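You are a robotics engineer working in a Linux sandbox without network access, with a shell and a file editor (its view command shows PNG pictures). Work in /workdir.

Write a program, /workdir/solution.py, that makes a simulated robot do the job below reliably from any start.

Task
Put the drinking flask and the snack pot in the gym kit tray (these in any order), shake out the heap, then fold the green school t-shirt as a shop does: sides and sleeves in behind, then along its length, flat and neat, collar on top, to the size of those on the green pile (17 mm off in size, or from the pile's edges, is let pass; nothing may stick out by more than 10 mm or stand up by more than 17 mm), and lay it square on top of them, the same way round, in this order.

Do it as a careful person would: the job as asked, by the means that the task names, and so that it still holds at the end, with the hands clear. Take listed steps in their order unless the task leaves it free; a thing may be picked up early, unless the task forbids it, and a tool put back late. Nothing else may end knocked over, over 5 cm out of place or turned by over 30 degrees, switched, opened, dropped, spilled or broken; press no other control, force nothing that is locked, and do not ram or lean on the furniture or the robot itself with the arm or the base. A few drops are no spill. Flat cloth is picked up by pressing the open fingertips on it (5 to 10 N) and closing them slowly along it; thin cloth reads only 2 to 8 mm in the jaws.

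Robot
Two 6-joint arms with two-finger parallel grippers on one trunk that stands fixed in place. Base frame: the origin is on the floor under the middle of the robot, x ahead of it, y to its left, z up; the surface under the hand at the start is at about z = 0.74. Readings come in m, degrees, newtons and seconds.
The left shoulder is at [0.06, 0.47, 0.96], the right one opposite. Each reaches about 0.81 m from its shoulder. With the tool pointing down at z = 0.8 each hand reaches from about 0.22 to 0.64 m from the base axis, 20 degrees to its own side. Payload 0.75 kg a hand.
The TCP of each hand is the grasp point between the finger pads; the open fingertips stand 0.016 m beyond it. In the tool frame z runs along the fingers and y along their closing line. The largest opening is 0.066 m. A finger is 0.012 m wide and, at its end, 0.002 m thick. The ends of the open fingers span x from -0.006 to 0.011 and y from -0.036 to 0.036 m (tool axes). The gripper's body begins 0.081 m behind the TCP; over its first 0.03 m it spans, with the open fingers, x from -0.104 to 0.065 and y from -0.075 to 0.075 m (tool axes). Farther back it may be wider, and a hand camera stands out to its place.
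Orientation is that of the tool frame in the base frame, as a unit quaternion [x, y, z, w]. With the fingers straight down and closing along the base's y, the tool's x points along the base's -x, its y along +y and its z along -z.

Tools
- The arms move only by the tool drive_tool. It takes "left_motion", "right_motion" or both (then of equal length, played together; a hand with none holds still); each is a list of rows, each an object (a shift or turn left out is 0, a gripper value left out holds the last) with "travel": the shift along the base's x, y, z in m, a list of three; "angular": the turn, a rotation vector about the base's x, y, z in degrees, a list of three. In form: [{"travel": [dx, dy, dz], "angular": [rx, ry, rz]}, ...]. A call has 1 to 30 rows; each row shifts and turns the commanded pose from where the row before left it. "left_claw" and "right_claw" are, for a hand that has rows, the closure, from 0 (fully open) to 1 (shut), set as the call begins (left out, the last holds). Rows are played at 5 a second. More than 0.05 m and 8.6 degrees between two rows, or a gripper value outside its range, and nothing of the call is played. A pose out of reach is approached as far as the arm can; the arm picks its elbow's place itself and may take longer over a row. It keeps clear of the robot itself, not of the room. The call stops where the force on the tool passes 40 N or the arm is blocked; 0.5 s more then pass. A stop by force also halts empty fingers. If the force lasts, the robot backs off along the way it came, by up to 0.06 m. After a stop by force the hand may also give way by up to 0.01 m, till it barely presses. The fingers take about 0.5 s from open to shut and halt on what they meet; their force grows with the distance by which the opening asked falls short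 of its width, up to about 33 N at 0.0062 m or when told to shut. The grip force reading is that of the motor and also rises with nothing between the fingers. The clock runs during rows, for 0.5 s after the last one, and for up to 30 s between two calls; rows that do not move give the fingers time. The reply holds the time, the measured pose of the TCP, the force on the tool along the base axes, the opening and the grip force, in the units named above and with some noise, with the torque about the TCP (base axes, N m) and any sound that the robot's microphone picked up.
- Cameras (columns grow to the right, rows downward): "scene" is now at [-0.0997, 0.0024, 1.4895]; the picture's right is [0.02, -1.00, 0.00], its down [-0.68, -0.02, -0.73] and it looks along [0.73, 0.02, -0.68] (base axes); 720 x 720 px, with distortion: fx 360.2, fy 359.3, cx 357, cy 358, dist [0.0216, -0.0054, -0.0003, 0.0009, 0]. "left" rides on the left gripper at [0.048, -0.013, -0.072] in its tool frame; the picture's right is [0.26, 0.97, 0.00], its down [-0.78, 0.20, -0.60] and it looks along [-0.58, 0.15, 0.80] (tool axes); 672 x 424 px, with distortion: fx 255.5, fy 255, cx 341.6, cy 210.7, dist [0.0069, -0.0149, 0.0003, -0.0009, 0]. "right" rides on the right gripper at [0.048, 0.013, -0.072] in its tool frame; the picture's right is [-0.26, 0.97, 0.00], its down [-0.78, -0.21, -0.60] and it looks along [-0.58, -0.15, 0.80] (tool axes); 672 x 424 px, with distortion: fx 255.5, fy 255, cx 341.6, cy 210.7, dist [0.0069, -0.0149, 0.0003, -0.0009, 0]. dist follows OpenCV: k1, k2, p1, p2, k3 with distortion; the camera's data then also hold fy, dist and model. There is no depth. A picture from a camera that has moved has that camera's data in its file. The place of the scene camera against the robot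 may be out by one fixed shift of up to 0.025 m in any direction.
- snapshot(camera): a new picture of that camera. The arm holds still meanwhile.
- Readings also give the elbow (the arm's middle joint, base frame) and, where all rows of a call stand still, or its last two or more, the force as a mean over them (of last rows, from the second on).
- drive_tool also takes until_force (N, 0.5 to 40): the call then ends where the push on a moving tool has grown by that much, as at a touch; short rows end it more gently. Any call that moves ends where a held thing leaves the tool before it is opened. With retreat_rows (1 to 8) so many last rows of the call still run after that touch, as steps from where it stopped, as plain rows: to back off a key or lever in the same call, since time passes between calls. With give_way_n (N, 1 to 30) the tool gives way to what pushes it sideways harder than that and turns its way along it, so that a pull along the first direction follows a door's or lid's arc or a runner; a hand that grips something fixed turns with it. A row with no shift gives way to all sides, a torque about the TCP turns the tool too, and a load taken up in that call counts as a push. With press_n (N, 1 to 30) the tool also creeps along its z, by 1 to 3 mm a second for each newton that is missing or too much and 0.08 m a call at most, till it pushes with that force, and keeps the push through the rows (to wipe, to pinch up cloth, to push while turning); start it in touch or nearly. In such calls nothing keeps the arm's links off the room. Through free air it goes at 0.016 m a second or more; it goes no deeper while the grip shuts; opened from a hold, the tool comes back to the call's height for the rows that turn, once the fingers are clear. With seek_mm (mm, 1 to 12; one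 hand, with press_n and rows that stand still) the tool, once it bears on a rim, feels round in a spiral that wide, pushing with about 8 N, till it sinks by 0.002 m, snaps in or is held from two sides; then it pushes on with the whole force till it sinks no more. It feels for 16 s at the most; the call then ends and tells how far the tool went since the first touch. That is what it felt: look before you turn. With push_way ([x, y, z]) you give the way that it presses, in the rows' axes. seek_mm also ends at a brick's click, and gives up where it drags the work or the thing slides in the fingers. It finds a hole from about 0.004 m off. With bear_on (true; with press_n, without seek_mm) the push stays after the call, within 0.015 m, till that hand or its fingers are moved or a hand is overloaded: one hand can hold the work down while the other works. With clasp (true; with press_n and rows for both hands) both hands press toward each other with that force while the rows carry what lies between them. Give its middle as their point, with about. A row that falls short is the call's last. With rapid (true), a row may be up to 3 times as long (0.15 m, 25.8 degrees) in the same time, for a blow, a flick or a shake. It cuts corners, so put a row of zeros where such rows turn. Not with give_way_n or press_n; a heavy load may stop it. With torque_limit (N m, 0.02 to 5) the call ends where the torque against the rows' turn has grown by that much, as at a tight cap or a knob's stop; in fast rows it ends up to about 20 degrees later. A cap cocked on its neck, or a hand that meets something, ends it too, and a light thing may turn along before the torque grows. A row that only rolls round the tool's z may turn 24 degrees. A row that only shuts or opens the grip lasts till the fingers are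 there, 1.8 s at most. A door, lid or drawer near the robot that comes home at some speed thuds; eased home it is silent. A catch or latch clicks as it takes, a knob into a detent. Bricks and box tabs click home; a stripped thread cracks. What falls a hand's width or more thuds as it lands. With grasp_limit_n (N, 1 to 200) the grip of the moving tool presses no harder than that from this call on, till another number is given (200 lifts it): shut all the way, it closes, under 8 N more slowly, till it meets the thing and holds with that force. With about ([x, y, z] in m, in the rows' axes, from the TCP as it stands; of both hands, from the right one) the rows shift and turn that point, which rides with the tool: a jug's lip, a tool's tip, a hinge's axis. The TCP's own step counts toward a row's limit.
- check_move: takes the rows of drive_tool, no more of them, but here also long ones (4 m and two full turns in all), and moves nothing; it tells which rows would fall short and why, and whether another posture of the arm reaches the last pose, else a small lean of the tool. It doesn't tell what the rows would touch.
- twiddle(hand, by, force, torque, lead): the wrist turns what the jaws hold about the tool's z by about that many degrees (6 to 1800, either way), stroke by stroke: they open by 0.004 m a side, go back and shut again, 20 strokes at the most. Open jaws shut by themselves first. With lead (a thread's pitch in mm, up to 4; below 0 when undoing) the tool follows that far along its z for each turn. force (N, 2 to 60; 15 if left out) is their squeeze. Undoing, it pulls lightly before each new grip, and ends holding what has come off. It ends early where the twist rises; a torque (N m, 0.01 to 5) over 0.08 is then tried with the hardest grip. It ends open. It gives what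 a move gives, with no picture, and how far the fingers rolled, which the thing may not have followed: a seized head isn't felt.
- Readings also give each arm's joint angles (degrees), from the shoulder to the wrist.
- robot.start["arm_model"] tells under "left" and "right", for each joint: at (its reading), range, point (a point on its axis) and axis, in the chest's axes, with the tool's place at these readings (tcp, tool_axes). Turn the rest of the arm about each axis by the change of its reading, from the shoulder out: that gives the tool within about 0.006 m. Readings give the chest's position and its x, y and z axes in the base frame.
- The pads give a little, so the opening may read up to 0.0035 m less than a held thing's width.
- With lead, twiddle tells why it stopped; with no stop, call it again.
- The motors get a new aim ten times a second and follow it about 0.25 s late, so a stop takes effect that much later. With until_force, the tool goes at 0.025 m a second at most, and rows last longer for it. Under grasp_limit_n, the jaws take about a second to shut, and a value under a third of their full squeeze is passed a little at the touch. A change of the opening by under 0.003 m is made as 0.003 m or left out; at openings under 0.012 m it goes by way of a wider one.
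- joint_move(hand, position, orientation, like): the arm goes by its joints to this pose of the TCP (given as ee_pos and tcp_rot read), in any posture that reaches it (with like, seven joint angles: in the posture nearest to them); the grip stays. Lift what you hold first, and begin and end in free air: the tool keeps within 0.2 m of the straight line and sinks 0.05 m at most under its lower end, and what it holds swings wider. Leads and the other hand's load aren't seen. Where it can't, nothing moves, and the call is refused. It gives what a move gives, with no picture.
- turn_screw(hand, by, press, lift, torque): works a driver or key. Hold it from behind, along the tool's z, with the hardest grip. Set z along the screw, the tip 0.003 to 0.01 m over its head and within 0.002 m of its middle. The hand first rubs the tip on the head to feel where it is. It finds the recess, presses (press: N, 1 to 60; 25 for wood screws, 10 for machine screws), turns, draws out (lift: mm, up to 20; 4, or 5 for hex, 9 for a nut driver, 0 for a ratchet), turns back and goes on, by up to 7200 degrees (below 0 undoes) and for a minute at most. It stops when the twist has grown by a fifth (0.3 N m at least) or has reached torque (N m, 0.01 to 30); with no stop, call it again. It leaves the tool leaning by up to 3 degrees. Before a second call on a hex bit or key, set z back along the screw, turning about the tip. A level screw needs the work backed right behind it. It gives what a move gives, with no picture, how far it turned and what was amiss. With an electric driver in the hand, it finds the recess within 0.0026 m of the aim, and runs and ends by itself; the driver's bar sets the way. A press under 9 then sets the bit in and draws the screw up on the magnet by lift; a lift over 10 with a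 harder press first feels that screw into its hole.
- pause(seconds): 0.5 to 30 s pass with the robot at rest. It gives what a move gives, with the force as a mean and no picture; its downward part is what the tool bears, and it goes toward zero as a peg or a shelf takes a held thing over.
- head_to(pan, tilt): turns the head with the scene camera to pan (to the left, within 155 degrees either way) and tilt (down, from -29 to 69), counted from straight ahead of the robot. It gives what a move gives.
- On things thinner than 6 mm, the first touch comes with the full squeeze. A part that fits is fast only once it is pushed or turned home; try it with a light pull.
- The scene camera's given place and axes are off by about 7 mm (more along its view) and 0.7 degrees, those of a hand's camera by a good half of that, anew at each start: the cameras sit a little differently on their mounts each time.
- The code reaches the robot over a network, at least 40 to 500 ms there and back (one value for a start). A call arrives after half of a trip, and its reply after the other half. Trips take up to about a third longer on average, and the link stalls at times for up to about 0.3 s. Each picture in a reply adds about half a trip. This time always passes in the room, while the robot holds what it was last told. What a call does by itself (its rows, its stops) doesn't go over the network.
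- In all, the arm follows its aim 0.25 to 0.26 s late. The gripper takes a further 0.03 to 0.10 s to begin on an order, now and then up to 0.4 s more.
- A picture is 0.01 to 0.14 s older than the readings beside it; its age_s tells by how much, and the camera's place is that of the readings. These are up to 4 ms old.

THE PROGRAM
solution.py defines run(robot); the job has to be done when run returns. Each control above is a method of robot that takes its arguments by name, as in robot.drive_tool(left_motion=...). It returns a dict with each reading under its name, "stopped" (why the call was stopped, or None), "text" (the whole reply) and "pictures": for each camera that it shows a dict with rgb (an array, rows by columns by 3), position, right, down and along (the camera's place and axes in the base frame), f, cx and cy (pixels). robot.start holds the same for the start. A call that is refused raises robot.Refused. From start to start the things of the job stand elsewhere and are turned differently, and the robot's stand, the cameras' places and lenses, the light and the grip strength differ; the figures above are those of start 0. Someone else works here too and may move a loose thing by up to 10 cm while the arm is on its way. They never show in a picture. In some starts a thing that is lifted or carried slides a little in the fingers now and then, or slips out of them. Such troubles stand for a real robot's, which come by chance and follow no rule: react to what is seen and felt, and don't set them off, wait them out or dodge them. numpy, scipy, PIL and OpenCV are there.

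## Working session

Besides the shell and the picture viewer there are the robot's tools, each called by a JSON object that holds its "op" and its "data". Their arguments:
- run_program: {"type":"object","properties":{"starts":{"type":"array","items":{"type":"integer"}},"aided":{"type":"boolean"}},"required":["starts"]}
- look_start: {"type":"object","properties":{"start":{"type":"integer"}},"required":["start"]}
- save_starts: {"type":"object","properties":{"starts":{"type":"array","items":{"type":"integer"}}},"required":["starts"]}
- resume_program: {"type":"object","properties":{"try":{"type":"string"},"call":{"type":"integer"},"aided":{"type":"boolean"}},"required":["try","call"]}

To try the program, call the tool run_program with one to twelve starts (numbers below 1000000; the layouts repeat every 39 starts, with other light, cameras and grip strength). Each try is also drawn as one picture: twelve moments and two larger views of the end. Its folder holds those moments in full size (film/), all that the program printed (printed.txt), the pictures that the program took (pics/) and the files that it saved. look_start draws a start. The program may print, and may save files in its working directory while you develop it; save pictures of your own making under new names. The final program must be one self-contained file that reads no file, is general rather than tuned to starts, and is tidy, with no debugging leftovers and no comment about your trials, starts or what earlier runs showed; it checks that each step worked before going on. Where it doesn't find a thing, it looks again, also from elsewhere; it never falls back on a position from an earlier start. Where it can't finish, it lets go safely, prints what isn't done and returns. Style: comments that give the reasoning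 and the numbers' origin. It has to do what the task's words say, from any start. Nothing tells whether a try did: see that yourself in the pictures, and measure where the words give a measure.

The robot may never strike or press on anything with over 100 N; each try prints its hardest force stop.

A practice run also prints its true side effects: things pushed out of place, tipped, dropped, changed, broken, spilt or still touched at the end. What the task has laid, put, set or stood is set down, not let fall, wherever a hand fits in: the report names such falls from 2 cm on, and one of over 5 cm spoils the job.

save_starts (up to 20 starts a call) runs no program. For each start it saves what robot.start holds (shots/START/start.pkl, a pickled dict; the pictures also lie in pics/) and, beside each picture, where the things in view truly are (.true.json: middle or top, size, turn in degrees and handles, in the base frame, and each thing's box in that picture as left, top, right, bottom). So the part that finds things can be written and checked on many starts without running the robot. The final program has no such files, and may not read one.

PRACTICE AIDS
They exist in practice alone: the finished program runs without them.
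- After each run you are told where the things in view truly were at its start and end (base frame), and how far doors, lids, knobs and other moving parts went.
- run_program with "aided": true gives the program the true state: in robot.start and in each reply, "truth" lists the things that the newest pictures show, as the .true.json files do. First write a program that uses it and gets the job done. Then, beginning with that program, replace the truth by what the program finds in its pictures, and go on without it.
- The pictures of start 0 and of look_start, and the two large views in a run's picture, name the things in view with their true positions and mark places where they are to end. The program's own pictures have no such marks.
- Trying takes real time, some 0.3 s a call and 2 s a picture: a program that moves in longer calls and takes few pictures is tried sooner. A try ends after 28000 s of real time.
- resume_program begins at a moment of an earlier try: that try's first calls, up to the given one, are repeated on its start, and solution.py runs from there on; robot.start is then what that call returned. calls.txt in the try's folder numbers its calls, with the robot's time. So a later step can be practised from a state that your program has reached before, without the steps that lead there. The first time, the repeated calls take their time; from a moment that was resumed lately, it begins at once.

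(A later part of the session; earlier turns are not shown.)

```bash
cd /workdir/dev; cat cloth.py handle.py
```

```text
# ----------------------------------------------------------------------------------------------
# Seeing the shirt
# ----------------------------------------------------------------------------------------------
CELL = 0.002
PLAN = np.stack(np.meshgrid(np.arange(0.19, 0.93, CELL), np.arange(-0.46, 0.52, CELL), indexing="ij"), -1)


def from_plan(cells):
    return PLAN[0, 0] + np.asarray(cells, float) * CELL


def to_plan(points):
    return (np.asarray(points, float) - PLAN[0, 0]) / CELL


def resampled(ring, step):
    """Evenly spaced points round a closed outline."""
    ring = np.vstack([ring, ring[:1]])
    run = np.r_[0, np.cumsum(np.linalg.norm(np.diff(ring, axis=0), axis=1))]
    return np.stack([np.interp(np.arange(0, run[-1], step), run, part) for part in ring.T], -1)


# The flat shirt, measured in the head's picture: (up from the hem, to the left of the middle line).
# Hem corner, armpit, the sleeve's two corners, shoulder and the neck's point.
HALF = np.array([(0, 0.154), (0.24, 0.158), (0.232, 0.198), (0.322, 0.255), (0.376, 0.147), (0.42, 0.051)])
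SHIRT_LONG = HALF[-1, 0]
EDGE = resampled(np.vstack([HALF, (0.40, 0), HALF[::-1] * (1, -1)]), 0.004)
# The corners that it is handled by, each with a point 3 cm in along the corner's bisector.
CORNERS = {(name, side): np.array([tip, tip + 0.03 * way(inwards)]) * (1, side) for side in (1, -1)
           for name, tip, inwards in (("hem", HALF[0], -45), ("sleeve", HALF[3], -105))}


def printed(green, rgb):
    """The yellow sun and the white letters: holes in the green that hold far more red than it does."""
    cloth = green > 0.5
    red = rgb[..., 0].astype(float)
    return ndimage.binary_fill_holes(cloth) & ~cloth & (red > min(2 * np.median(np.r_[red[cloth], 0]) + 20, 235))


class Cloth:
    """The shirt as the head sees it, drawn from straight above as if it were `height` thick."""

    def __init__(self, view, balance, pile, height, on_pile=False):
        """The pile is blanked out; with `on_pile`, all but the pile and 10 cm around it."""
        ground, margin = np.dstack([PLAN, np.full(PLAN.shape[:2], TABLE + height)]), 0.2 if on_pile else 0.02
        hull = cv2.convexHull(view.pixel(placed(box(PILE_LONG + margin, PILE_WIDE + margin, 0, PILE_TALL), pile)).astype(np.int32))
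        green = likeness(view, balance, *GREEN)
        green *= cv2.fillConvexPoly(np.zeros_like(green), hull, 1) == on_pile
        self.green = view.sample(green, ground)
        self.rgb = view.sample(view.rgb, ground)
        parts, count = ndimage.label(ndimage.binary_closing(self.green > 0.5, iterations=2))
        sizes = np.bincount(parts.ravel(), minlength=2)[1:]
        self.mask = ndimage.binary_fill_holes(parts == 1 + np.argmax(sizes))
        self.area = self.mask.sum() * CELL ** 2
        if self.area < 0.008:
            raise Trouble("the shirt is not to be seen")
        self.points = PLAN[self.mask]
        self.outside = (ndimage.distance_transform_edt(~self.mask) - ndimage.distance_transform_edt(self.mask)) * CELL
        self.middle = self.points.mean(0)
        self.print = PLAN[printed(self.green, self.rgb) & self.mask]
        outline = max(cv2.findContours(self.mask.astype(np.uint8), cv2.RETR_EXTERNAL, cv2.CHAIN_APPROX_NONE)[0], key=len)
        self.outline = resampled(ndimage.gaussian_filter1d(from_plan(outline[:, 0, ::-1]), 1.5, axis=0, mode="wrap"), CELL)

    def inwards(self, point, radius=0.04):
        """From a point of the outline into the cloth."""
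        return unit(self.points[np.linalg.norm(self.points - point, axis=1) < radius].mean(0) - point)

    def corners(self, radius=0.04):
        """The outline's points where the cloth fills under 140 degrees of a circle round them."""
        disc = cv2.getStructuringElement(cv2.MORPH_ELLIPSE, (2 * round(radius / CELL) + 1,) * 2).astype(np.float32)
        filled = cv2.filter2D(self.mask.astype(np.float32), -1, disc / disc.sum())
        angles = 360 * ndimage.map_coordinates(filled, to_plan(self.outline).T, order=1)
        sharpest = (angles == ndimage.minimum_filter1d(angles, 31, mode="wrap")) & (angles < 140)
        return self.outline[sharpest], angles[sharpest]

    def tips(self, point):
        """The outline's points that lie farther from `point` than their neighbours, farthest first."""
        far = np.linalg.norm(self.outline - point, axis=1)
        peaks = np.flatnonzero(far == ndimage.maximum_filter1d(far, 41, mode="wrap"))
        return self.outline[peaks[np.argsort(-far[peaks])]]

    def corner_near(self, tip, inner):
        """The outline's corner that is expected at `tip`, pointing away from `inner`; or None."""
        near = self.outline[np.linalg.norm(self.outline - tip, axis=1) < 0.035]
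        return near[np.argmax(near @ (tip - inner))] if len(near) else None

    def pose_from_grips(self, left, right):
        """Laid down from two grips, the shirt lies doubled along the line between them. The pair of
        points on its edge that best explains the outline tells which part lies where. Returns
        the pose of the part that reaches farthest towards the robot, and the mean misfit."""
        span, across = np.linalg.norm(left - right), unit(left - right)
        bins = np.arange(0.07, span - 0.04, 0.01)

        def free_edge(points, start, line):
            edge = np.zeros(len(bins) + 1)
            np.maximum.at(edge, np.digitize((points - start) @ line, bins), np.abs(beside(points, start, line)))
            return edge[1:-1]

        def misfit(pair):
            line = unit(pair[0] - pair[1])
            gaps = free_edge(EDGE, pair.mean(0) - line * span / 2, line) - seen
            # The crease may have rolled by some 2 cm either way.
            return np.minimum(np.abs(gaps - np.clip(np.median(gaps), -0.02, 0.03)), 0.03).mean()

        seen = free_edge(self.points, right, across)
        grips = np.array([point + unit((0.22, 0) - point) * 0.018 for point in EDGE[::2]])
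        pairs = [np.array([first, second]) for first in grips[grips[:, 1] >= 0] for second in grips
                 if -0.025 < np.linalg.norm(first - second) - min(span, 0.48) < 0.05]
        pair = min(pairs, key=misfit)
        error, depths = misfit(pair), beside(EDGE, pair[1], unit(pair[0] - pair[1]))
        if depths.max() > -depths.min():
            pair = pair * (1, -1)
        yaw = bearing(across) - bearing(pair[0] - pair[1])
        pose = np.r_[(left + right) / 2 - turned(pair.mean(0), yaw), yaw]
        return self.fit(pose, EDGE[beside(on_shirt(pose, EDGE), right, across) < -0.06]), error

    def gaps(self, points):
        """How far these points lie outside the cloth."""
        return ndimage.map_coordinates(self.outside, to_plan(points).T, order=1, mode="nearest")

    def fit(self, pose, edge=EDGE):
        """The pose near this one that lays these points of the flat shirt's edge on the outline."""
        for scale in (0.02, 0.005):
            pose = pose + optimize.least_squares(lambda step: self.gaps(on_shirt(pose + step, edge)), np.zeros(3),
                                                 loss="cauchy", f_scale=scale, x_scale=(0.01, 0.01, 3)).x
        return pose

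    def nearest(self, point):
        return self.outline[np.argmin(np.linalg.norm(self.outline - point, axis=1))]

    def sides(self, pose, stations):
        """How far the cloth reaches to the right and left of the pose's line, at each station along it."""
        along, aside = in_shirt(pose, self.points).T
        bands = [aside[np.abs(along - station) < 0.012] for station in stations]
        return np.array([(band.min(), band.max()) if len(band) else (0, 0) for band in bands]) + (-CELL / 2, CELL / 2)

    def oblong(self, yaw):
        """The shirt with its sides folded in, its collar roughly towards `yaw`: the pose of the middle of
        its straight end, its length, and its widths from that end to the collar."""
        pose = np.r_[self.middle, yaw]
        for _ in range(3):
            along, aside = in_shirt(pose, self.points).T
            # A corner that stands up seems to lie farther off, so the middle one of five ends counts.
            first = np.median([np.min(along[np.abs(aside - band) < 0.01], initial=along.mean())
                               for band in np.linspace(-0.06, 0.06, 5)]) - CELL / 2
            last = np.percentile(along, 99.9)
            stations = np.linspace(first + 0.04, last - 0.04, 7)
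            sides = self.sides(pose, stations)
            slope, aside = np.polyfit(stations - first, sides.mean(1), 1)
            pose = np.r_[on_shirt(pose, (first, aside)), pose[2] + math.degrees(slope)]
        return pose, last - first, sides[:, 1] - sides[:, 0]


def beside(points, start, line):
    """How far the points lie to the right of this line."""
    return (points - start) @ (line[1], -line[0])


def on_shirt(pose, points):
    """Where points of the flat shirt lie; its pose is the middle of the hem and the collar's bearing."""
    return pose[:2] + np.asarray(points) @ np.array([way(pose[2]), way(pose[2] + 90)])


def in_shirt(pose, points):
    return (np.asarray(points)[..., :2] - pose[:2]) @ np.array([way(pose[2]), way(pose[2] + 90)]).T


def from_other_end(pose, length):
    return np.r_[on_shirt(pose, (length, 0)), wrap(pose[2] + 180)]


def see_shirt(bench, height=0.005):
    return Cloth(bench.look(), bench.balance, bench.pile, height)


def see_pile(bench):
    """The pile, drawn at the height of a third shirt's edges, and the middle of the print on top."""
    top = Cloth(bench.look(), bench.balance, bench.pile, PILE_TOP + 0.02, on_pile=True)
    if len(top.print) < 200:
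        raise Trouble("no print shows on top of the pile")
    return top, top.print.mean(0)


# ----------------------------------------------------------------------------------------------
# Handling cloth
# ----------------------------------------------------------------------------------------------
NEAR_EDGE = 0.25        # nearer than this, an upright gripper would meet the robot's own platform
PINCH_REACH = 0.70      # from the shoulder; farther out the fingers lean too much for a firm pinch
HOLDS, FIRM = 0.0008, 0.0015    # empty jaws read 0, a pinch of front and back together 1.9 mm or more
PINCH, INSET = 0.04, 0.016      # the opening for a pinch, and how far in from the edge its middle lies
ASIDE = {"left": (0.33, 0.36), "right": (0.33, -0.32)}      # from here the hands hide none of the shirt
WIDEST = 0.495          # between two grips: the shirt's diagonal, less what the fingers take
# The hands' stations (x, height) that hang the shirt up, and that lay it with its lower end near or far.
HANG = (0.42, 0.46)
LAY_NEAR = [(0.26, 0.42), (0.28, 0.32), (0.37, 0.18), (0.49, 0.07), (0.605, 0.012)]
LAY_FAR = [(0.63, 0.42), (0.61, 0.32), (0.52, 0.18), (0.40, 0.07), (0.28, 0.012)]


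def in_reach(hand, xy):
    return xy[0] > NEAR_EDGE and np.linalg.norm(xy - SHOULDER[hand][:2]) < PINCH_REACH


def pinch_turn(hand, xy, yaw):
    """The tool's turn for a pinch: both fingertips level, closing as nearly across `yaw` as the
    reach allows."""
    out = outwards(hand, xy)
    options = [(abs(wrap(out + aside - yaw, 180)) + 0.2 * abs(aside) + lean + 2 * max(lean - 30, 0), out + aside, lean)
               for aside in range(-90, 91, 6) for lean in range(0, 51, 2)]
    for _, yaw, lean in sorted(options):
        if xy[0] > NEAR_EDGE + 0.002 * lean * way(yaw)[0]:
            turn = tool(yaw, lean)
            if all(reachable(hand, at(xy, height), turn) for height in (-0.01, 0.02)):
                return turn
    raise Trouble("the cloth is out of reach")


def press_on(bench, poses, opening, floor, force):
    """Presses the open fingertips on the cloth. poses: {hand: (xy, turn)}."""
    bench.go({hand: [(at(bench.aim[hand][0], max(bench.aim[hand][0][2] - TABLE, 0.07)), None),
                     (at(xy, floor + 0.09), turn), (at(xy, floor + 0.03), None)] for hand, (xy, turn) in poses.items()},
             claw=closure(opening))
    # The tips touch at a reading up to 7 mm off the table's height, so the last bit goes by feel.
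    bench.move({hand: [(at(xy, floor + 0.008) - bench.lag(hand), None)] for hand, (xy, _) in poses.items()}, speed=0.06)
    bench.press(poses, force, rows=5)


def shut(bench, hands, rows=3):
    """Returns the hands that then hold cloth."""
    for attempt in range(3):
        bench.grip(hands, 0, rows)
        if all(bench.opening(hand) < 0.02 for hand in hands):
            break
    return [hand for hand in holding(bench, hands) if bench.opening(hand) > FIRM]


def take_hold(bench, grips, opening=PINCH):
    """Pinches the cloth's edge. grips: {hand: (point on the edge, way inwards, yaw)}. A hand that
    gets too little tries again: wider, harder and a little farther in."""
    for attempt in range(3):
        spots = {hand: point + inwards * (INSET + 0.004 * attempt) for hand, (point, inwards, _) in grips.items()}
        press_on(bench, {hand: (spots[hand], pinch_turn(hand, spots[hand], grips[hand][2])) for hand in grips},
                 opening + 0.005 * attempt, 0, 5.5 + attempt)
        got = shut(bench, grips, rows=6)
        grips = {hand: grip for hand, grip in grips.items() if hand not in got}
        if not grips:
            return
        log('MISSED', list(grips))  #dbg
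        bench.move({hand: [(bench.tip(hand) + UP * 0.02, None)] for hand in grips})     # pressed down, fingers jam
        let_go(bench, grips)
    raise Trouble("the fingers get no hold of the cloth")


def tip_grip(cloth, point):
    inwards = cloth.inwards(point)
    return point, inwards, bearing(inwards)


def holding(bench, hands=HANDS):
    return [hand for hand in hands if HOLDS < bench.opening(hand) < 0.025]


def carry(bench, paths, **options):
    """A move at whose end all its hands must still hold the cloth."""
    bench.go(paths, **options)
    if len(holding(bench, paths)) < len(paths):
        raise Trouble("the shirt has slipped from the fingers")


def let_go(bench, hands, opening=0.03):
    for attempt in range(4):            # a gripper may start late
        hands = [hand for hand in hands if bench.opening(hand) < opening - 0.004]
        if hands:
            bench.grip(hands, opening + 0.001 * attempt, rows=3)


def wipe_off(bench, direction, ends=None, rise=0.02):
    """The fingers open a little and leave sideways, which lays down the cloth that stood between them."""
    let_go(bench, HANDS, 0.016)
    ends = ends or {hand: aloft(hand, ASIDE[hand], 0.15) for hand in HANDS}
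    ways = direction if isinstance(direction, dict) else dict.fromkeys(HANDS, direction)
    bench.go({hand: [(bench.aim[hand][0] + np.r_[ways[hand] * 0.025, height], None) for height in (rise, 0.08)] + [ends[hand]]
              for hand in HANDS})


def aloft(hand, xy, height, yaw=None):
    """A way point whose tool leans outwards the more the higher and farther it is, which keeps the
    wrist bent by some 35 degrees and the elbow well short of straight."""
    lean = 115 * height + 120 * max(np.linalg.norm(xy - SHOULDER[hand][:2]) - 0.52, 0)
    return at(xy, height), tool(outwards(hand, xy) if yaw is None else yaw, lean, outwards(hand, xy))


def abreast(ys, stations, yaws=None):
    """Paths through the stations (x, height) that keep each hand at its y."""
    return {hand: [aloft(hand, (x, ys[hand]), height, yaws and yaws[hand]) for x, height in stations] for hand in HANDS}


def lift(bench, paths):
    carry(bench, {hand: [(bench.aim[hand][0] + UP * 0.09, None)] + path for hand, path in paths.items()})


def shake(bench, ends, times=1):
    """Jerks the hanging shirt down and up again, to the way points {hand: end}."""
    carry(bench, {hand: [(tip - UP * 0.1, turn), (None, None), (tip, None), (None, None)] * times
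                  for hand, (tip, turn) in ends.items()}, speed=0.7, rapid=True)


def see_hanging(bench, drops, shares, view=None):
    """How green it is on the upright sheet so far below the hands, over these shares of the way between them."""
    view = view or bench.look()
    share, drop = np.meshgrid(np.linspace(*shares, 50), np.arange(*drops, 0.005))
    sheet = bench.tip("right") + (bench.tip("left") - bench.tip("right")) * share[..., None] - UP * drop[..., None]
    return view.sample(likeness(view, bench.balance, *GREEN), sheet)


def hang_taut(bench, right_y, yaws=None):
    """Both hands lift the shirt and shake it out. The pull is far too small to be felt, so they part
    by the slack that the sag of its upper edge shows. Returns the y of each hand."""
    ys = {"right": right_y, "left": right_y + bench.span() + 0.01}
    lift(bench, abreast(ys, [HANG], yaws))
    for attempt in range(4):
        shake(bench, {hand: path[0] for hand, path in abreast(ys, [HANG], yaws).items()})
        cloth = ndimage.uniform_filter(see_hanging(bench, (0, 0.22), (0.3, 0.7)), 5) > 0.55
        sag, span = np.percentile(cloth.argmax(0), 70) * 0.005, ys["left"] - right_y
        log('SAG', round(sag, 3), 'span', round(span, 3))  #dbg
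        if sag < 0.018 or span > WIDEST - 0.005:
            break
        ys["left"] += min(2.4 * sag ** 2 / span + 0.005, 0.06, WIDEST - span)     # a sagging rope's slack
    return ys


def spread(bench, paths):
    """Swings the hanging shirt out, so that its lower end lands first, and draws it flat."""
    carry(bench, paths, speed=0.7, rows=[2, 2, 2, 3, 4], rapid=True)
```

```bash
cd /workdir/dev; cat unfold.py fold.py
```

```text
# ----------------------------------------------------------------------------------------------
# Shaking out the heap
# ----------------------------------------------------------------------------------------------
PACKET_WIDE, PACKET_LONG = 0.187, 0.224     # the shirts on the pile, as the head measures them
HEM_WIDE = 0.157        # turned over, the hem spreads by some 25 mm, and it must not show beside the chest
FOLD_LINE = (0.077, 0.102)      # from the middle line to the pinches for a side fold, at hem and shoulder
BY_EDGE = (0.135, 0.135)        # the same for pinches just inside the hem's corner and the shoulder's seam


def draw_out(bench):
    """The left hand lifts the shirt, shakes it and draws it across the table. What trails is the
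    point farthest from the grip, so a corner of the hem or the end of a sleeve."""
    # The way is 0.1 m longer than the shirt, which pulls out a tip that has landed tucked under.
    start, end = np.array([0.28, -0.09]), np.array([0.62, 0.39])

    def over(share, height):
        return aloft("left", start + (end - start) * share, height)

    lift(bench, {"left": [over(0.2, 0.56)]})
    shake(bench, {"left": over(0.2, 0.56)}, times=2)
    carry(bench, {"left": [over(0, 0.53), over(0.15, 0.42), over(0.6, 0.14), over(1, 0.025)]}, speed=0.3)


def loose_ends(cloth):
    """The heap's corners that the left hand reaches, those that stick out farthest first."""
    # On its far side the heap's outline is that of its top, with bare table at the seeming place.
    corners = [point for point in cloth.corners(0.03)[0] if cloth.inwards(point)[0] > -0.6]
    corners.sort(key=lambda point: -np.linalg.norm(point - cloth.middle))
    return [point for point in corners + [cloth.nearest(SHOULDER["left"][:2])] if in_reach("left", point)]


def take_both_ends(bench, cloth, tips):
    """The left hand draws the shirt out by the first of these tips, and the right one takes what trails."""
    # From a corner, the shirt trails by 0.48 m, or by down to 0.38 m if its end stays curled.
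    for enough in (0.375, 0.34, 0.32, 0.30):
        tips = [point for point in tips if in_reach("left", point)]
        if not tips:
            raise Trouble("the shirt is out of reach")
        log('ONE', np.round(tips[0], 3))  #dbg
        take_hold(bench, {"left": tip_grip(cloth, tips[0])})
        draw_out(bench)
        cloth = see_shirt(bench)
        tips = cloth.tips(bench.spot("left"))
        lengths = np.linalg.norm(tips - bench.spot("left"), axis=1)
        log('strip', np.round(tips[:3], 3).tolist(), np.round(lengths[:3], 3))  #dbg
        ends = [point for point in tips[lengths > enough] if in_reach("right", point)]
        if ends:
            return take_hold(bench, {"right": tip_grip(cloth, ends[0])})
        let_go(bench, ["left"])
    raise Trouble("the heap does not come apart")


def lay_by_ends(bench):
    """Held by two points, the shirt is shaken and laid away from the robot, so that what hung lowest
    lies where both hands reach it."""
    paths = abreast(hang_taut(bench, -0.14), LAY_NEAR)
    paths["left"][-1][0][1] -= 0.025    # slack, or it would spring away when one hand lets go
    spread(bench, paths)


def better_grip(bench, cloth):
    """Which hand is to take which part of the shirt next, and by what grip; None if the outline makes
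    no sense. Held by its diagonal, the shirt lies doubled, and the shoulder above the held hem corner
    sticks out. Held by both sleeves, it lies open with the hem towards the robot."""
    left, right = bench.spot("left"), bench.spot("right")
    pose, misfit = cloth.pose_from_grips(left, right)
    held = dict(zip(HANDS, in_shirt(pose, [left, right])))
    log('found', round(misfit, 4), np.round(pose, 3), np.round(in_shirt(pose, [left, right]), 3).tolist())  #dbg
    low, high = sorted(HANDS, key=lambda hand: held[hand][0])
    if held[low][0] < 0.09:
        side = np.sign(held[low][1])
        hand, part, tip = high, "shoulder", on_shirt(pose, (0.382, BY_EDGE[1] * side))
        point, inwards = cloth.nearest(tip), unit(bench.spot(low) - tip)
        # If the other half reaches over the new line between the hands, it may stay hung over it.
        line = unit(held[high] - held[low])
        shoulder, hem = (abs(wrap(bearing(spot - held[low]) - bearing(line)))
                         for spot in (in_shirt(pose, tip), CORNERS["hem", -side][0]))
        log('clear', round(shoulder - hem))  #dbg
        safe = shoulder > hem - 18      # degrees; the fit is good to 10, and a corner of 4 cm slips off
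    else:
        tip, inner = on_shirt(pose, CORNERS["hem", np.sign(held["left"][1])])
        hand, part, point, inwards = "left", "hem", cloth.corner_near(tip, inner), unit(inner - tip)
        safe = point is not None and held[low][0] > 0.2
    if misfit > 0.011 or not safe or np.linalg.norm(point - tip) > 0.035 or not in_reach(hand, point):
        return None
    return hand, part, (point, inwards, bearing(inwards))


def shake_out(bench):
    """Ends with the shirt held along one side. Returns the hand at the hem and the one at the shoulder."""
    cloth = see_shirt(bench, 0.012)
    take_both_ends(bench, cloth, loose_ends(cloth))
    for attempt in range(7):
        lay_by_ends(bench)
        cloth = see_shirt(bench)
        better = better_grip(bench, cloth)
        if better is None:
            # Whatever the hands hold, the part that hung lowest is a true corner to start from.
            lowest = cloth.tips((bench.spot("left") + bench.spot("right")) / 2 + (0.3, 0))
            log('AGAIN')  #dbg
            let_go(bench, HANDS)
            bench.park(["right"])
            take_both_ends(bench, cloth, lowest)
            continue
        hand, part, grip = better
        log('NEXT', hand, part, np.round(grip[0], 3))  #dbg
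        let_go(bench, [hand])
        take_hold(bench, {hand: grip})
        if part == "shoulder":
            return OTHER[hand], hand
    raise Trouble("the shirt does not fall open")




# ----------------------------------------------------------------------------------------------
# Folding
# ----------------------------------------------------------------------------------------------
# The shirt lies across the table, its collar at either hand.
TAPER = np.linspace(HEM_WIDE, PACKET_WIDE, 7)       # the widths wanted, from hem to collar
SLIDE = 3               # newtons: enough to take the cloth along, which slides on the table as a whole


def lay_by_side(bench, collar_hand):
    """Held at hem and shoulder, the shirt hangs with what lies beyond the grips folded over. It is laid
    towards the robot, as its lower end sticks out the way the fingers lean and would else land in a pleat."""
    swing = 90 - bearing(bench.spot("left") - bench.spot("right"))      # the fingers turn with the fold
    out = {"right": outwards("right", (0.45, -0.095)), "left": outwards("left", (0.45, 0.26))}
    yaws = {hand: out[hand] + np.clip(wrap(yaw_of(bench.wish[hand]) + swing - out[hand]), -100, 100) for hand in HANDS}
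    paths = abreast(hang_taut(bench, -0.095, yaws), LAY_FAR, yaws)
    for hand in HANDS:
        paths[hand][-1][0][1] -= SIDE[hand] * 0.004
    if collar_hand == "right":      # laid askew, the far sleeve comes within its reach
        for (tip, _), shift in zip(paths["left"][2:], (0.02, 0.045, 0.06)):
            tip[:2] += (shift, -shift / 12)
    spread(bench, paths)


def first_side(bench, hem_hand, collar_hand):
    """Each time it is taken by its far side and laid again, the shirt turns over. Lifted face up by a fold
    line, it lets that side and its sleeve drop behind it, and ends face down with them on top. Returns its
    picture, its pose, its open side and how far the crease is from the middle line at hem and sleeve."""
    side, held = -SIDE[collar_hand], BY_EDGE
    for attempt in range(6):
        lay_by_side(bench, collar_hand)
        hem, yaw = bench.spot(hem_hand), bearing(bench.spot(collar_hand) - bench.spot(hem_hand))
        wipe_off(bench, np.array([-1.0, 0.0]))
        cloth, edge = see_shirt(bench), EDGE[EDGE[:, 1] * side > -0.06]
        pose = cloth.fit(np.r_[hem + turned((-0.015, held[0] * side), yaw), yaw], edge)
        astray = np.mean(np.abs(cloth.gaps(on_shirt(pose, edge))) > 0.012)
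        crease = (cloth.sides(pose, np.linspace(0.03, 0.36, 7)) * -side).max(1)
        face_down = len(cloth.print) < 60       # the print fills 1400 cells, but a sleeve may hide most of it
        log('FLAT', face_down, np.round(pose, 3).tolist(), 'astray', round(astray, 2), 'crease', np.round(crease, 3), 'print', len(cloth.print))  #dbg
        # The second side makes up for this one's error, but the collar has to stay near the middle.
        if face_down and astray < 0.2 and np.all(np.abs(crease - TAPER / 2) < np.linspace(0.028, 0.018, 7)):
            return cloth, pose, side, (crease[0], np.median(crease[4:]))
        held, grips = BY_EDGE if face_down else FOLD_LINE, {}
        for hand, end, aside, sense in zip((hem_hand, collar_hand), (0.0, 0.39), held, (1, -1)):
            inwards = way(pose[2]) * sense
            line = on_shirt(pose, (end, aside * side)) + np.arange(-0.04, 0.045, 0.001)[:, None] * inwards
            first = np.argmax(cloth.gaps(line) < 0)
            if astray > 0.45 or first == 0:
                raise Trouble("the shirt does not lie flat")
            grips[hand] = (line[first], inwards, bearing(inwards))
        take_hold(bench, grips)
    raise Trouble("the first side does not fold")


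def second_side(bench, hands, cloth, pose, side, creases):
    """Turns the open side over by the hem's corner and the sleeve's tip. The fingers close across the
    fold, so that the cloth has only to bend at their ends, not to twist."""
    out, grips = way(pose[2] + 90) * side, {}
    for hand, part in zip(hands, ("hem", "sleeve")):
        tip, inner = on_shirt(pose, CORNERS[part, side])
        corner = cloth.corner_near(tip, inner)
        if corner is None:
            raise Trouble(f"the {part} is not where it should be")
        log('SIDE2', np.round(in_shirt(pose, corner), 3))  #dbg
        grips[hand] = (corner, unit(inner - tip), pose[2])
    take_hold(bench, grips)
    paths = {}
    for hand, crease, wide in zip(hands, creases, (HEM_WIDE, PACKET_WIDE + 0.002)):
        # Shutting, the inner finger has drawn the whole shirt after it by half the opening.
        start = bench.spot(hand)
        reach = (start - pose[:2]) @ out - (wide - crease) - PINCH / 2
        paths[hand] = [(at(start - out * 2 * reach * share, rise * reach + above), None) for share, rise, above in
                       ((0.15, 0.45, 0.025), (0.5, 0.75, 0.025), (0.85, 0.4, 0.016), (1, 0, 0.012))]
    carry(bench, paths, speed=0.13, rows=[2, 3, 3, 2])
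    bench.look()  #dbg
    wipe_off(bench, -out, {hand: (PARK[hand], tool(-30 * SIDE[hand])) for hand in HANDS})


def see_strip(bench, yaw):
    cloth = see_shirt(bench, 0.008)
    pose, length, widths = cloth.oblong(yaw)
    log('STRIP', np.round(pose, 3), round(length, 3), np.round(widths, 3))  #dbg
    if abs(length - SHIRT_LONG) > 0.04 or np.abs(widths - TAPER).max() > 0.03:
        raise Trouble("the sides are not folded in neatly")
    return cloth, pose


def slide_strip(bench, pose, sense):
    """The shut fingers press on the strip and slide it round by the side `sense`, till it lies straight
    ahead with the collar at the table's near edge."""
    start, end = on_shirt(pose, (SHIRT_LONG / 2, 0)), np.array([TABLE_X[0] + SHIRT_LONG / 2, 0.0])
    turn = wrap(180 - pose[2]) * 1.07       # soft arms and cloth give back some of it

    def hands_at(share, heights):
        yaw = pose[2] + turn * share
        # On the way its corners stay on the table and off the board.
        x = max(start[0] + (end[0] - start[0]) * share, TABLE_X[0] - 0.01 + np.abs(way(yaw)) @ (SHIRT_LONG, PACKET_WIDE) / 2)
        middle = np.array([x, end[1] + (start[1] - end[1]) * math.cos(share * math.pi / 2)])
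        spots = {hand: middle + way(yaw) * 0.115 * sense * SIDE[hand] for hand in HANDS}
        return {hand: (at(spots[hand], heights[hand]),
                       tool(yaw - 135 * sense - 50 * SIDE[hand], 10, outwards(hand, spots[hand]))) for hand in HANDS}

    above, low = (hands_at(0, dict.fromkeys(HANDS, height)) for height in (0.1, 0.04))
    bench.go({hand: [above[hand], low[hand]] for hand in HANDS}, claw=1)
    bench.move({hand: [(at(low[hand][0], 0.014) - bench.lag(hand), None)] for hand in HANDS}, speed=0.06)
    bench.press(HANDS, SLIDE, rows=4)
    steps = [hands_at(share, {hand: bench.aim[hand][0][2] - TABLE for hand in HANDS}) for share in np.arange(1, 7) / 6]
    bench.go({hand: [step[hand] for step in steps] for hand in HANDS}, speed=0.09, press_n=SLIDE, push_way=[0, 0, -1])
    bench.go({hand: [(bench.aim[hand][0] + UP * 0.09, None), (at((0.44, 0.24 * SIDE[hand]), 0.15), tool(-50 * SIDE[hand], 15))]
              for hand in HANDS}, claw=closure(PINCH))


def end_grips(cloth, pose):
    """The outer finger starts on the table beyond the corner, or it would gather only the flap."""
    sides, grips = cloth.sides(pose, [0.03])[0], {}
    for hand, side in zip(HANDS, sides):
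        inwards = way(pose[2] + 45 * SIDE[hand])
        grips[hand] = (on_shirt(pose, (0, side)) - inwards * 0.002, inwards, bearing(inwards) + 90)
    return grips


def turn_strip(bench, collar_hand):
    """Both hands reach both of its ends only if it lies straight ahead. Returns its picture and pose."""
    sense = SIDE[collar_hand]
    cloth, pose = see_strip(bench, 90 * sense)
    for attempt in range(3):
        slide_strip(bench, pose, sense)
        cloth, pose = see_strip(bench, 180 * sense)
        if abs(wrap(pose[2] - 180)) < 8 and all(in_reach(hand, point + inwards * INSET)
                                                for hand, (point, inwards, _) in end_grips(cloth, pose).items()):
            return cloth, pose
    raise Trouble("the shirt does not slide into place")


def fold_length(bench, cloth, pose):
    """The hem goes over onto the shoulders, so the sleeves stay flat where they lie."""
    take_hold(bench, end_grips(cloth, pose), 0.05)
    # The hem is given some slack across. That lets the hands draw the chest taut later, holding both.
    frame, half = from_other_end(pose, SHIRT_LONG), np.ptp(cloth.sides(pose, [0.03])) / 2 - 0.018
    # Drawn out a little first, the strip lies taut and leaves room at the platform for the next grip.
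    drawn = np.mean([in_shirt(frame, bench.spot(hand))[0] for hand in HANDS]) + 0.05
    carry(bench, {hand: [(at(on_shirt(frame, (drawn, half * SIDE[hand])), 0.035), None)] for hand in HANDS}, speed=0.1)
    # The collar may have moved aside by a centimetre, and the hem has to follow it.
    aside = see_shirt(bench, 0.008).sides(frame, [0.09, 0.12]).mean()
    log('ASIDE', round(aside, 3), 'half', round(half, 3))  #dbg
    end = drawn - 2 * (SHIRT_LONG - PACKET_LONG - 0.025)        # the grip and the crease take up the rest
    # The hem comes down steeply, as it would drag the lower half along once it lay on it.
    # Its last centimetre does just that, which smooths it.
    stations = ((0.31, 0.11, 118, 42), (0.19, 0.16, 90, 40), (0.075, 0.135, 62, 38), (0.022, 0.07, 45, 36),
                (0, 0.025, 40, 34), (-0.012, 0.02, 38, 34))
    carry(bench, {hand: [(at(on_shirt(frame, (end + ahead, aside + half * SIDE[hand])), height),
                          side_turn(hand, frame[2] - 90 * SIDE[hand], roll, lean))
                         for ahead, height, roll, lean in stations] for hand in HANDS}, speed=0.14)
    wipe_off(bench, {hand: way(frame[2] + 160 * SIDE[hand]) * 1.3 for hand in HANDS},
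             {hand: (PARK[hand], tool(-40 * SIDE[hand])) for hand in HANDS}, rise=0.008)


def side_turn(hand, towards, roll, lean):
    """The tool's turn for a hand that points `towards` the cloth from its side. `roll` runs from 180
    to 0 degrees as the cloth is turned over."""
    return tool(towards - SIDE[hand] * (90 - roll), lean, towards)
```

```bash
cd /workdir/dev; cat pile.py job.py debug.py m1.py b.sh
```

```text
# ----------------------------------------------------------------------------------------------
# Onto the pile
# ----------------------------------------------------------------------------------------------
BOARD_LEFT = -0.165         # y of the board's left edge
LAY_LEAN = 68               # as flat as the gripper's body allows, so that the packet's sides bend little
PILE_BIAS = (0.005, -0.004)     # seen at a slant, the pile's soft edges make it seem nearer by so much


def lay_turn(hand, roll, lean):
    """Towards the end the hands point a little away from the robot, which lengthens the left one's reach."""
    return side_turn(hand, np.interp(roll, (100, 175), (-90, -78)) * SIDE[hand], roll, lean)


def push_pile(bench, aside):
    """The right hand's open fingertips push the pile so far to the left. Two points keep it square.
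    They have to pass over the board and under the upper shirt, so they feel for the ground first."""
    push = way(bench.pile[2] + 90) * np.sign(aside)
    turn = tool(bench.pile[2] + 90, 25, bearing(push))      # leant, the fingers keep off the shirts on top
    start = bench.pile[:2] - push * (PACKET_WIDE / 2 + FINGER_EDGE + 0.024)
    end, back = start + push * (abs(aside) + 0.024 + 0.007), -turn.apply(UP)     # the soft arm falls 7 mm short
    bench.go({"right": [(at(bench.aim["right"][0], max(bench.aim["right"][0][2] - TABLE, 0.16)), None),
                        (at(start, 0.015) + back * 0.14, turn), (at(start, 0.015), None)]}, claw=0)
    bench.press(["right"], 3, rows=10)
    height = bench.tip("right")[2] - TABLE + 0.016 - (BOARD if start[1] < BOARD_LEFT else 0)
    bench.go({"right": [(at(start, height + 0.02), None), (at(start, height), None), (at(end, height), None), (None, None)]},
             speed=0.06)
    off = at(end - push * 0.02, height)
    bench.go({"right": [(off, None), (off + back * 0.15, None), (PARK["right"] + (0, -0.1, 0), tool(40))]})


def draw_pile_near(bench):
    """The left arm is too short for the pile's far end, so the pile comes a few centimetres to meet it."""
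    bench.pile = bench.find("pile", near=(bench.pile, 0.13))
    for attempt in range(3):
        last = at(on_shirt(bench.pile, (0.062, 0.056)), PILE_TOP + 0.03)      # where that hand may have to end
        short = min((shift for shift in np.arange(0, 0.2, 0.002)
                     if reachable("left", last + (0, shift, 0), lay_turn("left", 180, LAY_LEAN))), default=None)
        log('SHORT', short)  #dbg
        if short is None:
            raise Trouble("the pile is out of reach")
        if short == 0:
            return
        push_pile(bench, short + 0.006)
        before, bench.pile = bench.pile, bench.find("pile", near=(bench.pile, 0.13))
        bench.pile_drawn += bench.pile[1] - before[1]
    raise Trouble("the pile does not slide")


def push_pile_back(bench):
    """Its outline changes with a third shirt on it, so the print on top tells how far it goes."""
    for attempt in range(3):
        if bench.pile_drawn < 0.033:        # well inside the 5 cm that count as in place
            return
        before = see_pile(bench)[1]
        push_pile(bench, -bench.pile_drawn)
        gone = see_pile(bench)[1] - before
        log('BACK', np.round(gone, 3), 'of', round(bench.pile_drawn, 3))  #dbg
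        bench.pile, bench.pile_drawn = bench.pile + np.r_[gone, 0], bench.pile_drawn + gone[1]
    raise Trouble("the pile does not slide back")


def take_packet(bench):
    """The hands take the face-down packet by its sides, where they get both hem and shoulders.
    Returns its pose, from the collar's end, its length and how far from that end it is held."""
    cloth = see_shirt(bench, 0.012)
    pose, length, widths = cloth.oblong(180)
    pose, length = from_other_end(pose, length), length - 0.008     # the crease's roll hides so much table
    log('PACKET', np.round(pose, 3), round(length, 3), np.round(widths, 3))  #dbg
    if abs(length - PACKET_LONG - 0.008) > 0.025 or np.abs(widths - PACKET_WIDE).max() > 0.035:
        raise Trouble("the length is not folded neatly")
    held = np.clip(2 * length - SHIRT_LONG + 0.03, 0.074, 0.092)    # a centimetre or more inside the hem
    sides = dict(zip(HANDS, cloth.sides(pose, [held])[0, ::-1]))

    def grip(hand, gap):
        """The outer finger is on the table, the inner one on the packet, squeezed to 11 mm. As they close,
        the inner one stays some 4 cm from the edge, or it would drag the flaps out."""
        lean = math.degrees(math.asin(0.011 / max(gap, 0.027)))
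        inner = 0.038 + gap / 8
        spot = on_shirt(pose, (held, sides[hand] + (gap / 2 * way(lean)[0] - inner) * SIDE[hand]))
        return at(spot, 0.011 - gap / 2 * way(lean)[1]), side_turn(hand, pose[2] - 90 * SIDE[hand], 0, lean)

    widest, *gaps = 0.048, 0.033, 0.018, 0.005
    bench.go({hand: [(at((0.32, 0.2 * SIDE[hand]), 0.15), side_turn(hand, -90 * SIDE[hand], 60, 12))] for hand in HANDS})
    press_on(bench, {hand: grip(hand, widest) for hand in HANDS}, widest, 0.008, 4)
    shifts = {hand: bench.aim[hand][0] - grip(hand, widest)[0] for hand in HANDS}
    for gap in gaps:
        bench.move({hand: [(grip(hand, gap)[0] + shifts[hand], grip(hand, gap)[1])] for hand in HANDS}, claw=closure(gap))
    if len(shut(bench, HANDS)) < 2:
        raise Trouble("the fingers get no hold of the folded shirt")
    bench.look()  #dbg
    return pose, length, held


def lay_on_pile(bench):
    """Lifted by its open end, the packet hangs with its flaps locked in. Its crease is set on the
    pile's near edge and the collar laid down away from the robot, which turns it face up."""
    pose, length, held = take_packet(bench)
    # The grips have pushed the chest in, so the hands part by 22 mm each as they lift it.
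    start, half = np.r_[(bench.spot("left") + bench.spot("right")) / 2, pose[2]], bench.span() / 2 + 0.022
    hanging = length - held - 0.002
    over = PILE_TOP + hanging + 0.045

    def follow(frame, stations, speed, lags=dict.fromkeys(HANDS, 0)):
        """Stations are (ahead, height, roll, lean)."""
        carry(bench, {hand: [(at(on_shirt(frame, (ahead, (half - 0.022 * max(1 - roll / 95, 0)) * SIDE[hand])), height) - lags[hand],
                              lay_turn(hand, roll, lean)) for ahead, height, roll, lean in stations] for hand in HANDS}, speed=speed)

    def arc(angle):
        """Round the crease, a little slack so as not to drag it."""
        ahead, rise = way(angle) * (hanging - 0.01 - 0.012 * min(angle / 45, 1))
        return 0.01 - angle * 1e-4 + ahead, PILE_TOP + 0.01 + rise, min(195 - angle, 180), LAY_LEAN

    follow(start, [(0, 0.025, 5, 22), (0.015, 0.07, 35, 34), (0.07, 0.14, 70, 45), (0.07, over, 95, 55)], 0.13)
    view = bench.look()
    chest, below = (see_hanging(bench, drops, (0.15, 0.85), view).mean()
                    for drops in ((0.03, 0.14), (hanging + 0.045, over)))
    log('BELOW', round(chest, 3), round(below, 3))  #dbg
    if chest > 0.96 or below > 0.3:     # no print on the green chest, or green below the crease
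        raise Trouble("the fingers have missed one half of the folded shirt")
    seen, fit = locate(view, bench.balance, "pile", bench.pile, 0.13)
    if fit > FOUND and np.linalg.norm(seen[:2] - bench.pile[:2]) > 0.012:       # someone has moved it
        bench.pile = seen
    crease = np.r_[on_shirt(bench.pile, (0.008 - length / 2, 0)) + PILE_BIAS, bench.pile[2]]
    log('END', 'pile', np.round(bench.pile, 3), 'half', round(half, 3))  #dbg
    half = bench.span() / 2     # left taut, it would spring towards the hand that lets go last
    follow(crease, [(0, over, 100, LAY_LEAN - 2)] + [arc(angle) for angle in (90, 65, 42, 22)], 0.12)
    aside = np.mean([bench.lag(hand)[1] for hand in HANDS])
    follow(crease, [arc(5)], 0.06, {hand: bench.lag(hand) * (1, 0, 1) + (0, aside, 0) for hand in HANDS})
    bench.look()  #dbg
    let_go(bench, HANDS)
    # The lower fingers lie under the packet, so they leave along their length.
    outs = {hand: bench.aim[hand][0] - bench.aim[hand][1].apply(UP) * 0.05 for hand in HANDS}
    bench.go({hand: [(out, None), (out + (0, 0.03 * SIDE[hand], 0.07), None)] for hand, out in outs.items()}, speed=0.1)
    bench.go({"left": [(at((0.38, 0.06), 0.13), tool(-90, 35))], "right": [(PARK["right"] + (0, -0.1, 0), tool(0))]}, claw=0); bench.picture("left")  #dbg
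    bench.park()


def check_on_pile(bench):
    """Print up, the right way round, and nothing hanging over. The pile's own foot seems to stick out
    by 2 to 3 cm on the two sides that face the head."""
    top, printed_at = see_pile(bench)
    outline = in_shirt(bench.pile, top.outline)
    off = in_shirt(bench.pile, printed_at) - (-0.04, 0)       # where the pile's shirts have it
    beyond = np.r_[outline.max(0), -outline.min(0)] - np.tile((PACKET_LONG, PACKET_WIDE), 2) / 2 - (0, 0.02, 0.03, 0)
    log('CHECK', 'print', len(top.print), np.round(off, 3), 'beyond', np.round(beyond, 3)); pile_truth('LAID')  #dbg
    if np.abs(off).max() > 0.025 or beyond.max() > 0.02:
        raise Trouble("the shirt does not lie square on the pile")


# ----------------------------------------------------------------------------------------------
# The job
# ----------------------------------------------------------------------------------------------
def lay_aside(bench):
    """An empty hand makes way. Whatever cloth is held comes down on the bare table and is let go."""
    held = holding(bench)
    if len(held) == 1:
        bench.park([OTHER[held[0]]])
    if held:
        shift = np.array([0, max(-0.08 - min(bench.spot(hand)[1] for hand in held), 0), 0])
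        ends = {hand: np.clip(bench.tip(hand) + shift, (0.28, -1, TABLE + 0.1), (0.55, 0.42, 2)) for hand in held}
        bench.move({hand: [(at(bench.tip(hand), end[2] - TABLE), None), (end, None),
                           aloft(hand, end[:2], 0.055, yaw_of(bench.wish[hand]))] for hand, end in ends.items()})
    let_go(bench, HANDS)
    bench.park()


def fetch(bench):
    """If the shirt lies on the pile or elsewhere beyond the left hand, the right one brings it back."""
    try:
        cloth, floor = see_shirt(bench, 0.012), 0.01
        if loose_ends(cloth):
            return
        spot = from_plan(np.unravel_index(np.argmin(cloth.outside), cloth.mask.shape))      # deepest in the cloth
    except Trouble:
        spot, floor = bench.pile[:2], PILE_TOP + 0.015
    press_on(bench, {"right": (spot, pinch_turn("right", spot, outwards("right", spot)))}, 0.05, floor, 5)
    if shut(bench, ["right"], rows=6):
        carry(bench, {"right": [aloft("right", xy, height) for xy, height in
                                ((spot, 0.15), (spot, 0.56), ((0.38, 0.08), 0.56), ((0.42, 0.08), 0.06))]})
    lay_aside(bench)


def fold_shirt(bench):
    """Cloth that has gone wrong is hard to put right in place, so any failure leads back to a heap."""
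    for attempt in range(5):
        try:
            if attempt:
                lay_aside(bench)
                fetch(bench)
                push_pile_back(bench)
            bench.pile = bench.find("pile", near=((0.38, -0.31), 0.15))
            pickle.dump(bench.pile, open('pile.pkl', 'wb'))  #dbg
            hands = shake_out(bench)
            second_side(bench, hands, *first_side(bench, *hands))
            fold_length(bench, *turn_strip(bench, hands[1]))
            draw_pile_near(bench)
            lay_on_pile(bench)
            check_on_pile(bench)
            return
        except Trouble as trouble:
            print(f"The fold has failed: {trouble}.")
            log('TROUBLE', trouble)  #dbg
            if bench.reply['clock'] > 230: raise  #dbg
    raise Trouble("the shirt would not fold")


def run(robot):
    bench = Bench(robot)
    steps = [("calibrate the head camera", Bench.calibrate),
             ("put the flask and the snack pot in the tray", stow),
             ("shake out the shirt, fold it and lay it on the pile", fold_shirt),
             ("push the pile back to its place", push_pile_back)]
    for number, (_, step) in enumerate(steps):
        try:
            step(bench)
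            pickle.dump((bench.fix, bench.offset, bench.balance, bench.hand_balance, bench.mount), open('cal.pkl', 'wb'))  #dbg
        except Trouble as trouble:
            print(f"Stopped, as {trouble}. Not done: " + "; ".join(task for task, _ in steps[number:]) + ".")
            try:
                lay_aside(bench)
            except Trouble as further:
                print(f"The hands have not made way, as {further}.")
            return
    inspect(bench)  #dbg
    print("Done.")

# ---- development only
import os, time, pickle, sys
START=int(os.getcwd().split('start')[-1].split('_')[0]) if 'start' in os.path.basename(os.getcwd()) else 0
_T0=time.time(); _LOG=open('log.txt','a') if 'runs' in os.getcwd() else sys.stdout
TRUTH=[None]; PICS=[]
def log(*a):
    print(*a,file=_LOG,flush=True)
def truth(name='green school t-shirt'):
    t=[x for x in (TRUTH[0] or []) if x['name']==name]
    return t[0] if t else None
_move=Arms.move; _pic=Arms.picture; _NCALL=[0]
def _caller():
    f=sys._getframe(2)
    while f.f_code.co_name in('go','carry','follow'): f=f.f_back
    return f
def _lmove(s,paths,*a,**k):
    stop=_move(s,paths,*a,**k); r=s.reply
    o='[%4.0f|%5.1f] %s'%(time.time()-_T0,r['clock'],(_caller()).f_code.co_name[:12].ljust(12))
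    for h in paths:
        z=s.turn(h).apply(UP)
        o+=' %s %s e=%s l=%.0f F=%s w=%.1f'%(h[0].upper(),np.round(s.tip(h),3),np.round((s.tip(h)-s.aim[h][0])*1000).astype(int),np.degrees(np.arccos(min(-z[2],1))),np.round(r[h+'_contact_force']).astype(int),r[h+'_width']*1000)
    ex=[l for l in r['text'].split('\n') if not l.startswith(('left_','right_','clock','chest','head','left joints allow','right joints allow','stops so far'))]
    log(o,*ex); _state(s)
    return stop
def _lpic(s,camera):
    r=s.robot.snapshot(camera=camera); TRUTH[0]=r.get('truth') or TRUTH[0]; t=truth()
    f=sorted(x for x in os.listdir('pics') if x.endswith(camera+'.png'))
    f=f[-1] if f else '?'
    log('  pic',f,*((t['own_corners'],t.get('neck'),'open',t['lies_open'],'top',t['top_z']) if t and camera=='scene' else ()))
    PICS.append(dict(file=f,reply={k:v for k,v in s.reply.items() if k not in('pictures','truth')},truth=TRUTH[0],aim={h:(s.aim[h][0],s.aim[h][1].as_quat()) for h in HANDS},wish={h:s.wish[h].as_quat() for h in HANDS}))
    pickle.dump(PICS,open('pics.pkl','wb')); _state(s)
    return r['pictures'][camera]
Arms.move=_lmove; Arms.picture=_lpic

_locate=locate
def locate(view,balance,name,near,within):
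    p,q=_locate(view,balance,name,near,within)
    N={'pot':'snack pot','flask':'drinking flask','tray':'gym kit tray','pile':'folded green t-shirt'}
    t=truth(N.get(name))
    log('  locate',name,np.round(p,3),'q=%.2f'%q,*(('err',np.round((p[:2]-t['centre'][:2])*1000)) if t else ()))
    return p,q
def guarded(f):
    def run(robot):
        try: f(robot)
        except Exception as e:
            import traceback; log(traceback.format_exc()); print('ERR',repr(e)[:100])
    return run
def resumed(robot,run_dir):
    """dev: a Bench in the state of an earlier run at this moment"""
    d='/workdir/runs/'+run_dir; now=robot.start['clock']; log('resume at',now,sorted(robot.start)[:4])
    b=Bench(robot)
    b.fix,b.offset,b.balance,b.hand_balance,b.mount=(pickle.load(open(d+"/cal.pkl","rb"))+(0,))[:5]
    pickle.dump((b.fix,b.offset,b.balance,b.hand_balance),open('cal.pkl','wb'))
    if os.path.exists(d+'/pile.pkl'): b.pile=pickle.load(open(d+'/pile.pkl','rb')); pickle.dump(b.pile,open('pile.pkl','wb'))
    if os.path.exists(d+'/states.pkl'): S=pickle.load(open(d+'/states.pkl','rb'))
    else: S=[dict(p,clock=p['reply']['clock']) for p in pickle.load(open(d+'/pics.pkl','rb'))]
    p=[p for p in S if p['clock']<=now+0.05][-1]
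    for h in HANDS:
        b.aim[h]=(p['aim'][h][0],Rotation.from_quat(p['aim'][h][1])); b.wish[h]=Rotation.from_quat(p['wish'][h]) if 'wish' in p else b.aim[h][1]
    STATES.append(p)
    return b
STATES=[]
def _state(s):
    STATES.append(dict(clock=s.reply['clock'],aim={h:(s.aim[h][0],s.aim[h][1].as_quat()) for h in HANDS},wish={h:s.wish[h].as_quat() for h in HANDS}))
    pickle.dump(STATES,open('states.pkl','wb'))
def pile_truth(tag):
    for t in TRUTH[0] or []:
        if t['name']=='green school t-shirt': log(tag,'shirt',t['centre'],t['corners'],t['top_z'])
    log(tag,'pile',[(t['centre'],t['yaw']) for t in TRUTH[0] or [] if t['name']=='folded green t-shirt'])

def overhead(b,tag):
    for dx in (0.0,0.06):
        b.go({'right':[(at(b.pile[:2]+(dx-0.035,-0.013),0.27),tool(0,-22)),(None,None),(None,None)]},claw=0); b.picture('right')
    b.park(['right']); b.look(); pile_truth(tag)
def inspect(b):
    overhead(b,'END')
    if PAT:
        for ahead,aside in ((0.0,0.0),(-0.07,0.055),(-0.07,-0.055)):
            press_on(b,{'right':(on_shirt(b.pile,(ahead,aside)),tool(0,0))},0.066,PILE_TOP+0.03,6)
            b.go({'right':[(b.tip('right')+UP*0.06,None)]},speed=0.1)
        b.park(['right']); b.look(); pile_truth('PATTED')
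PAT=1

run=guarded(run)
#!/bin/sh
/workdir/dev/build.sh motion camera things bench stow cloth handle unfold fold pile job debug "$@"
```

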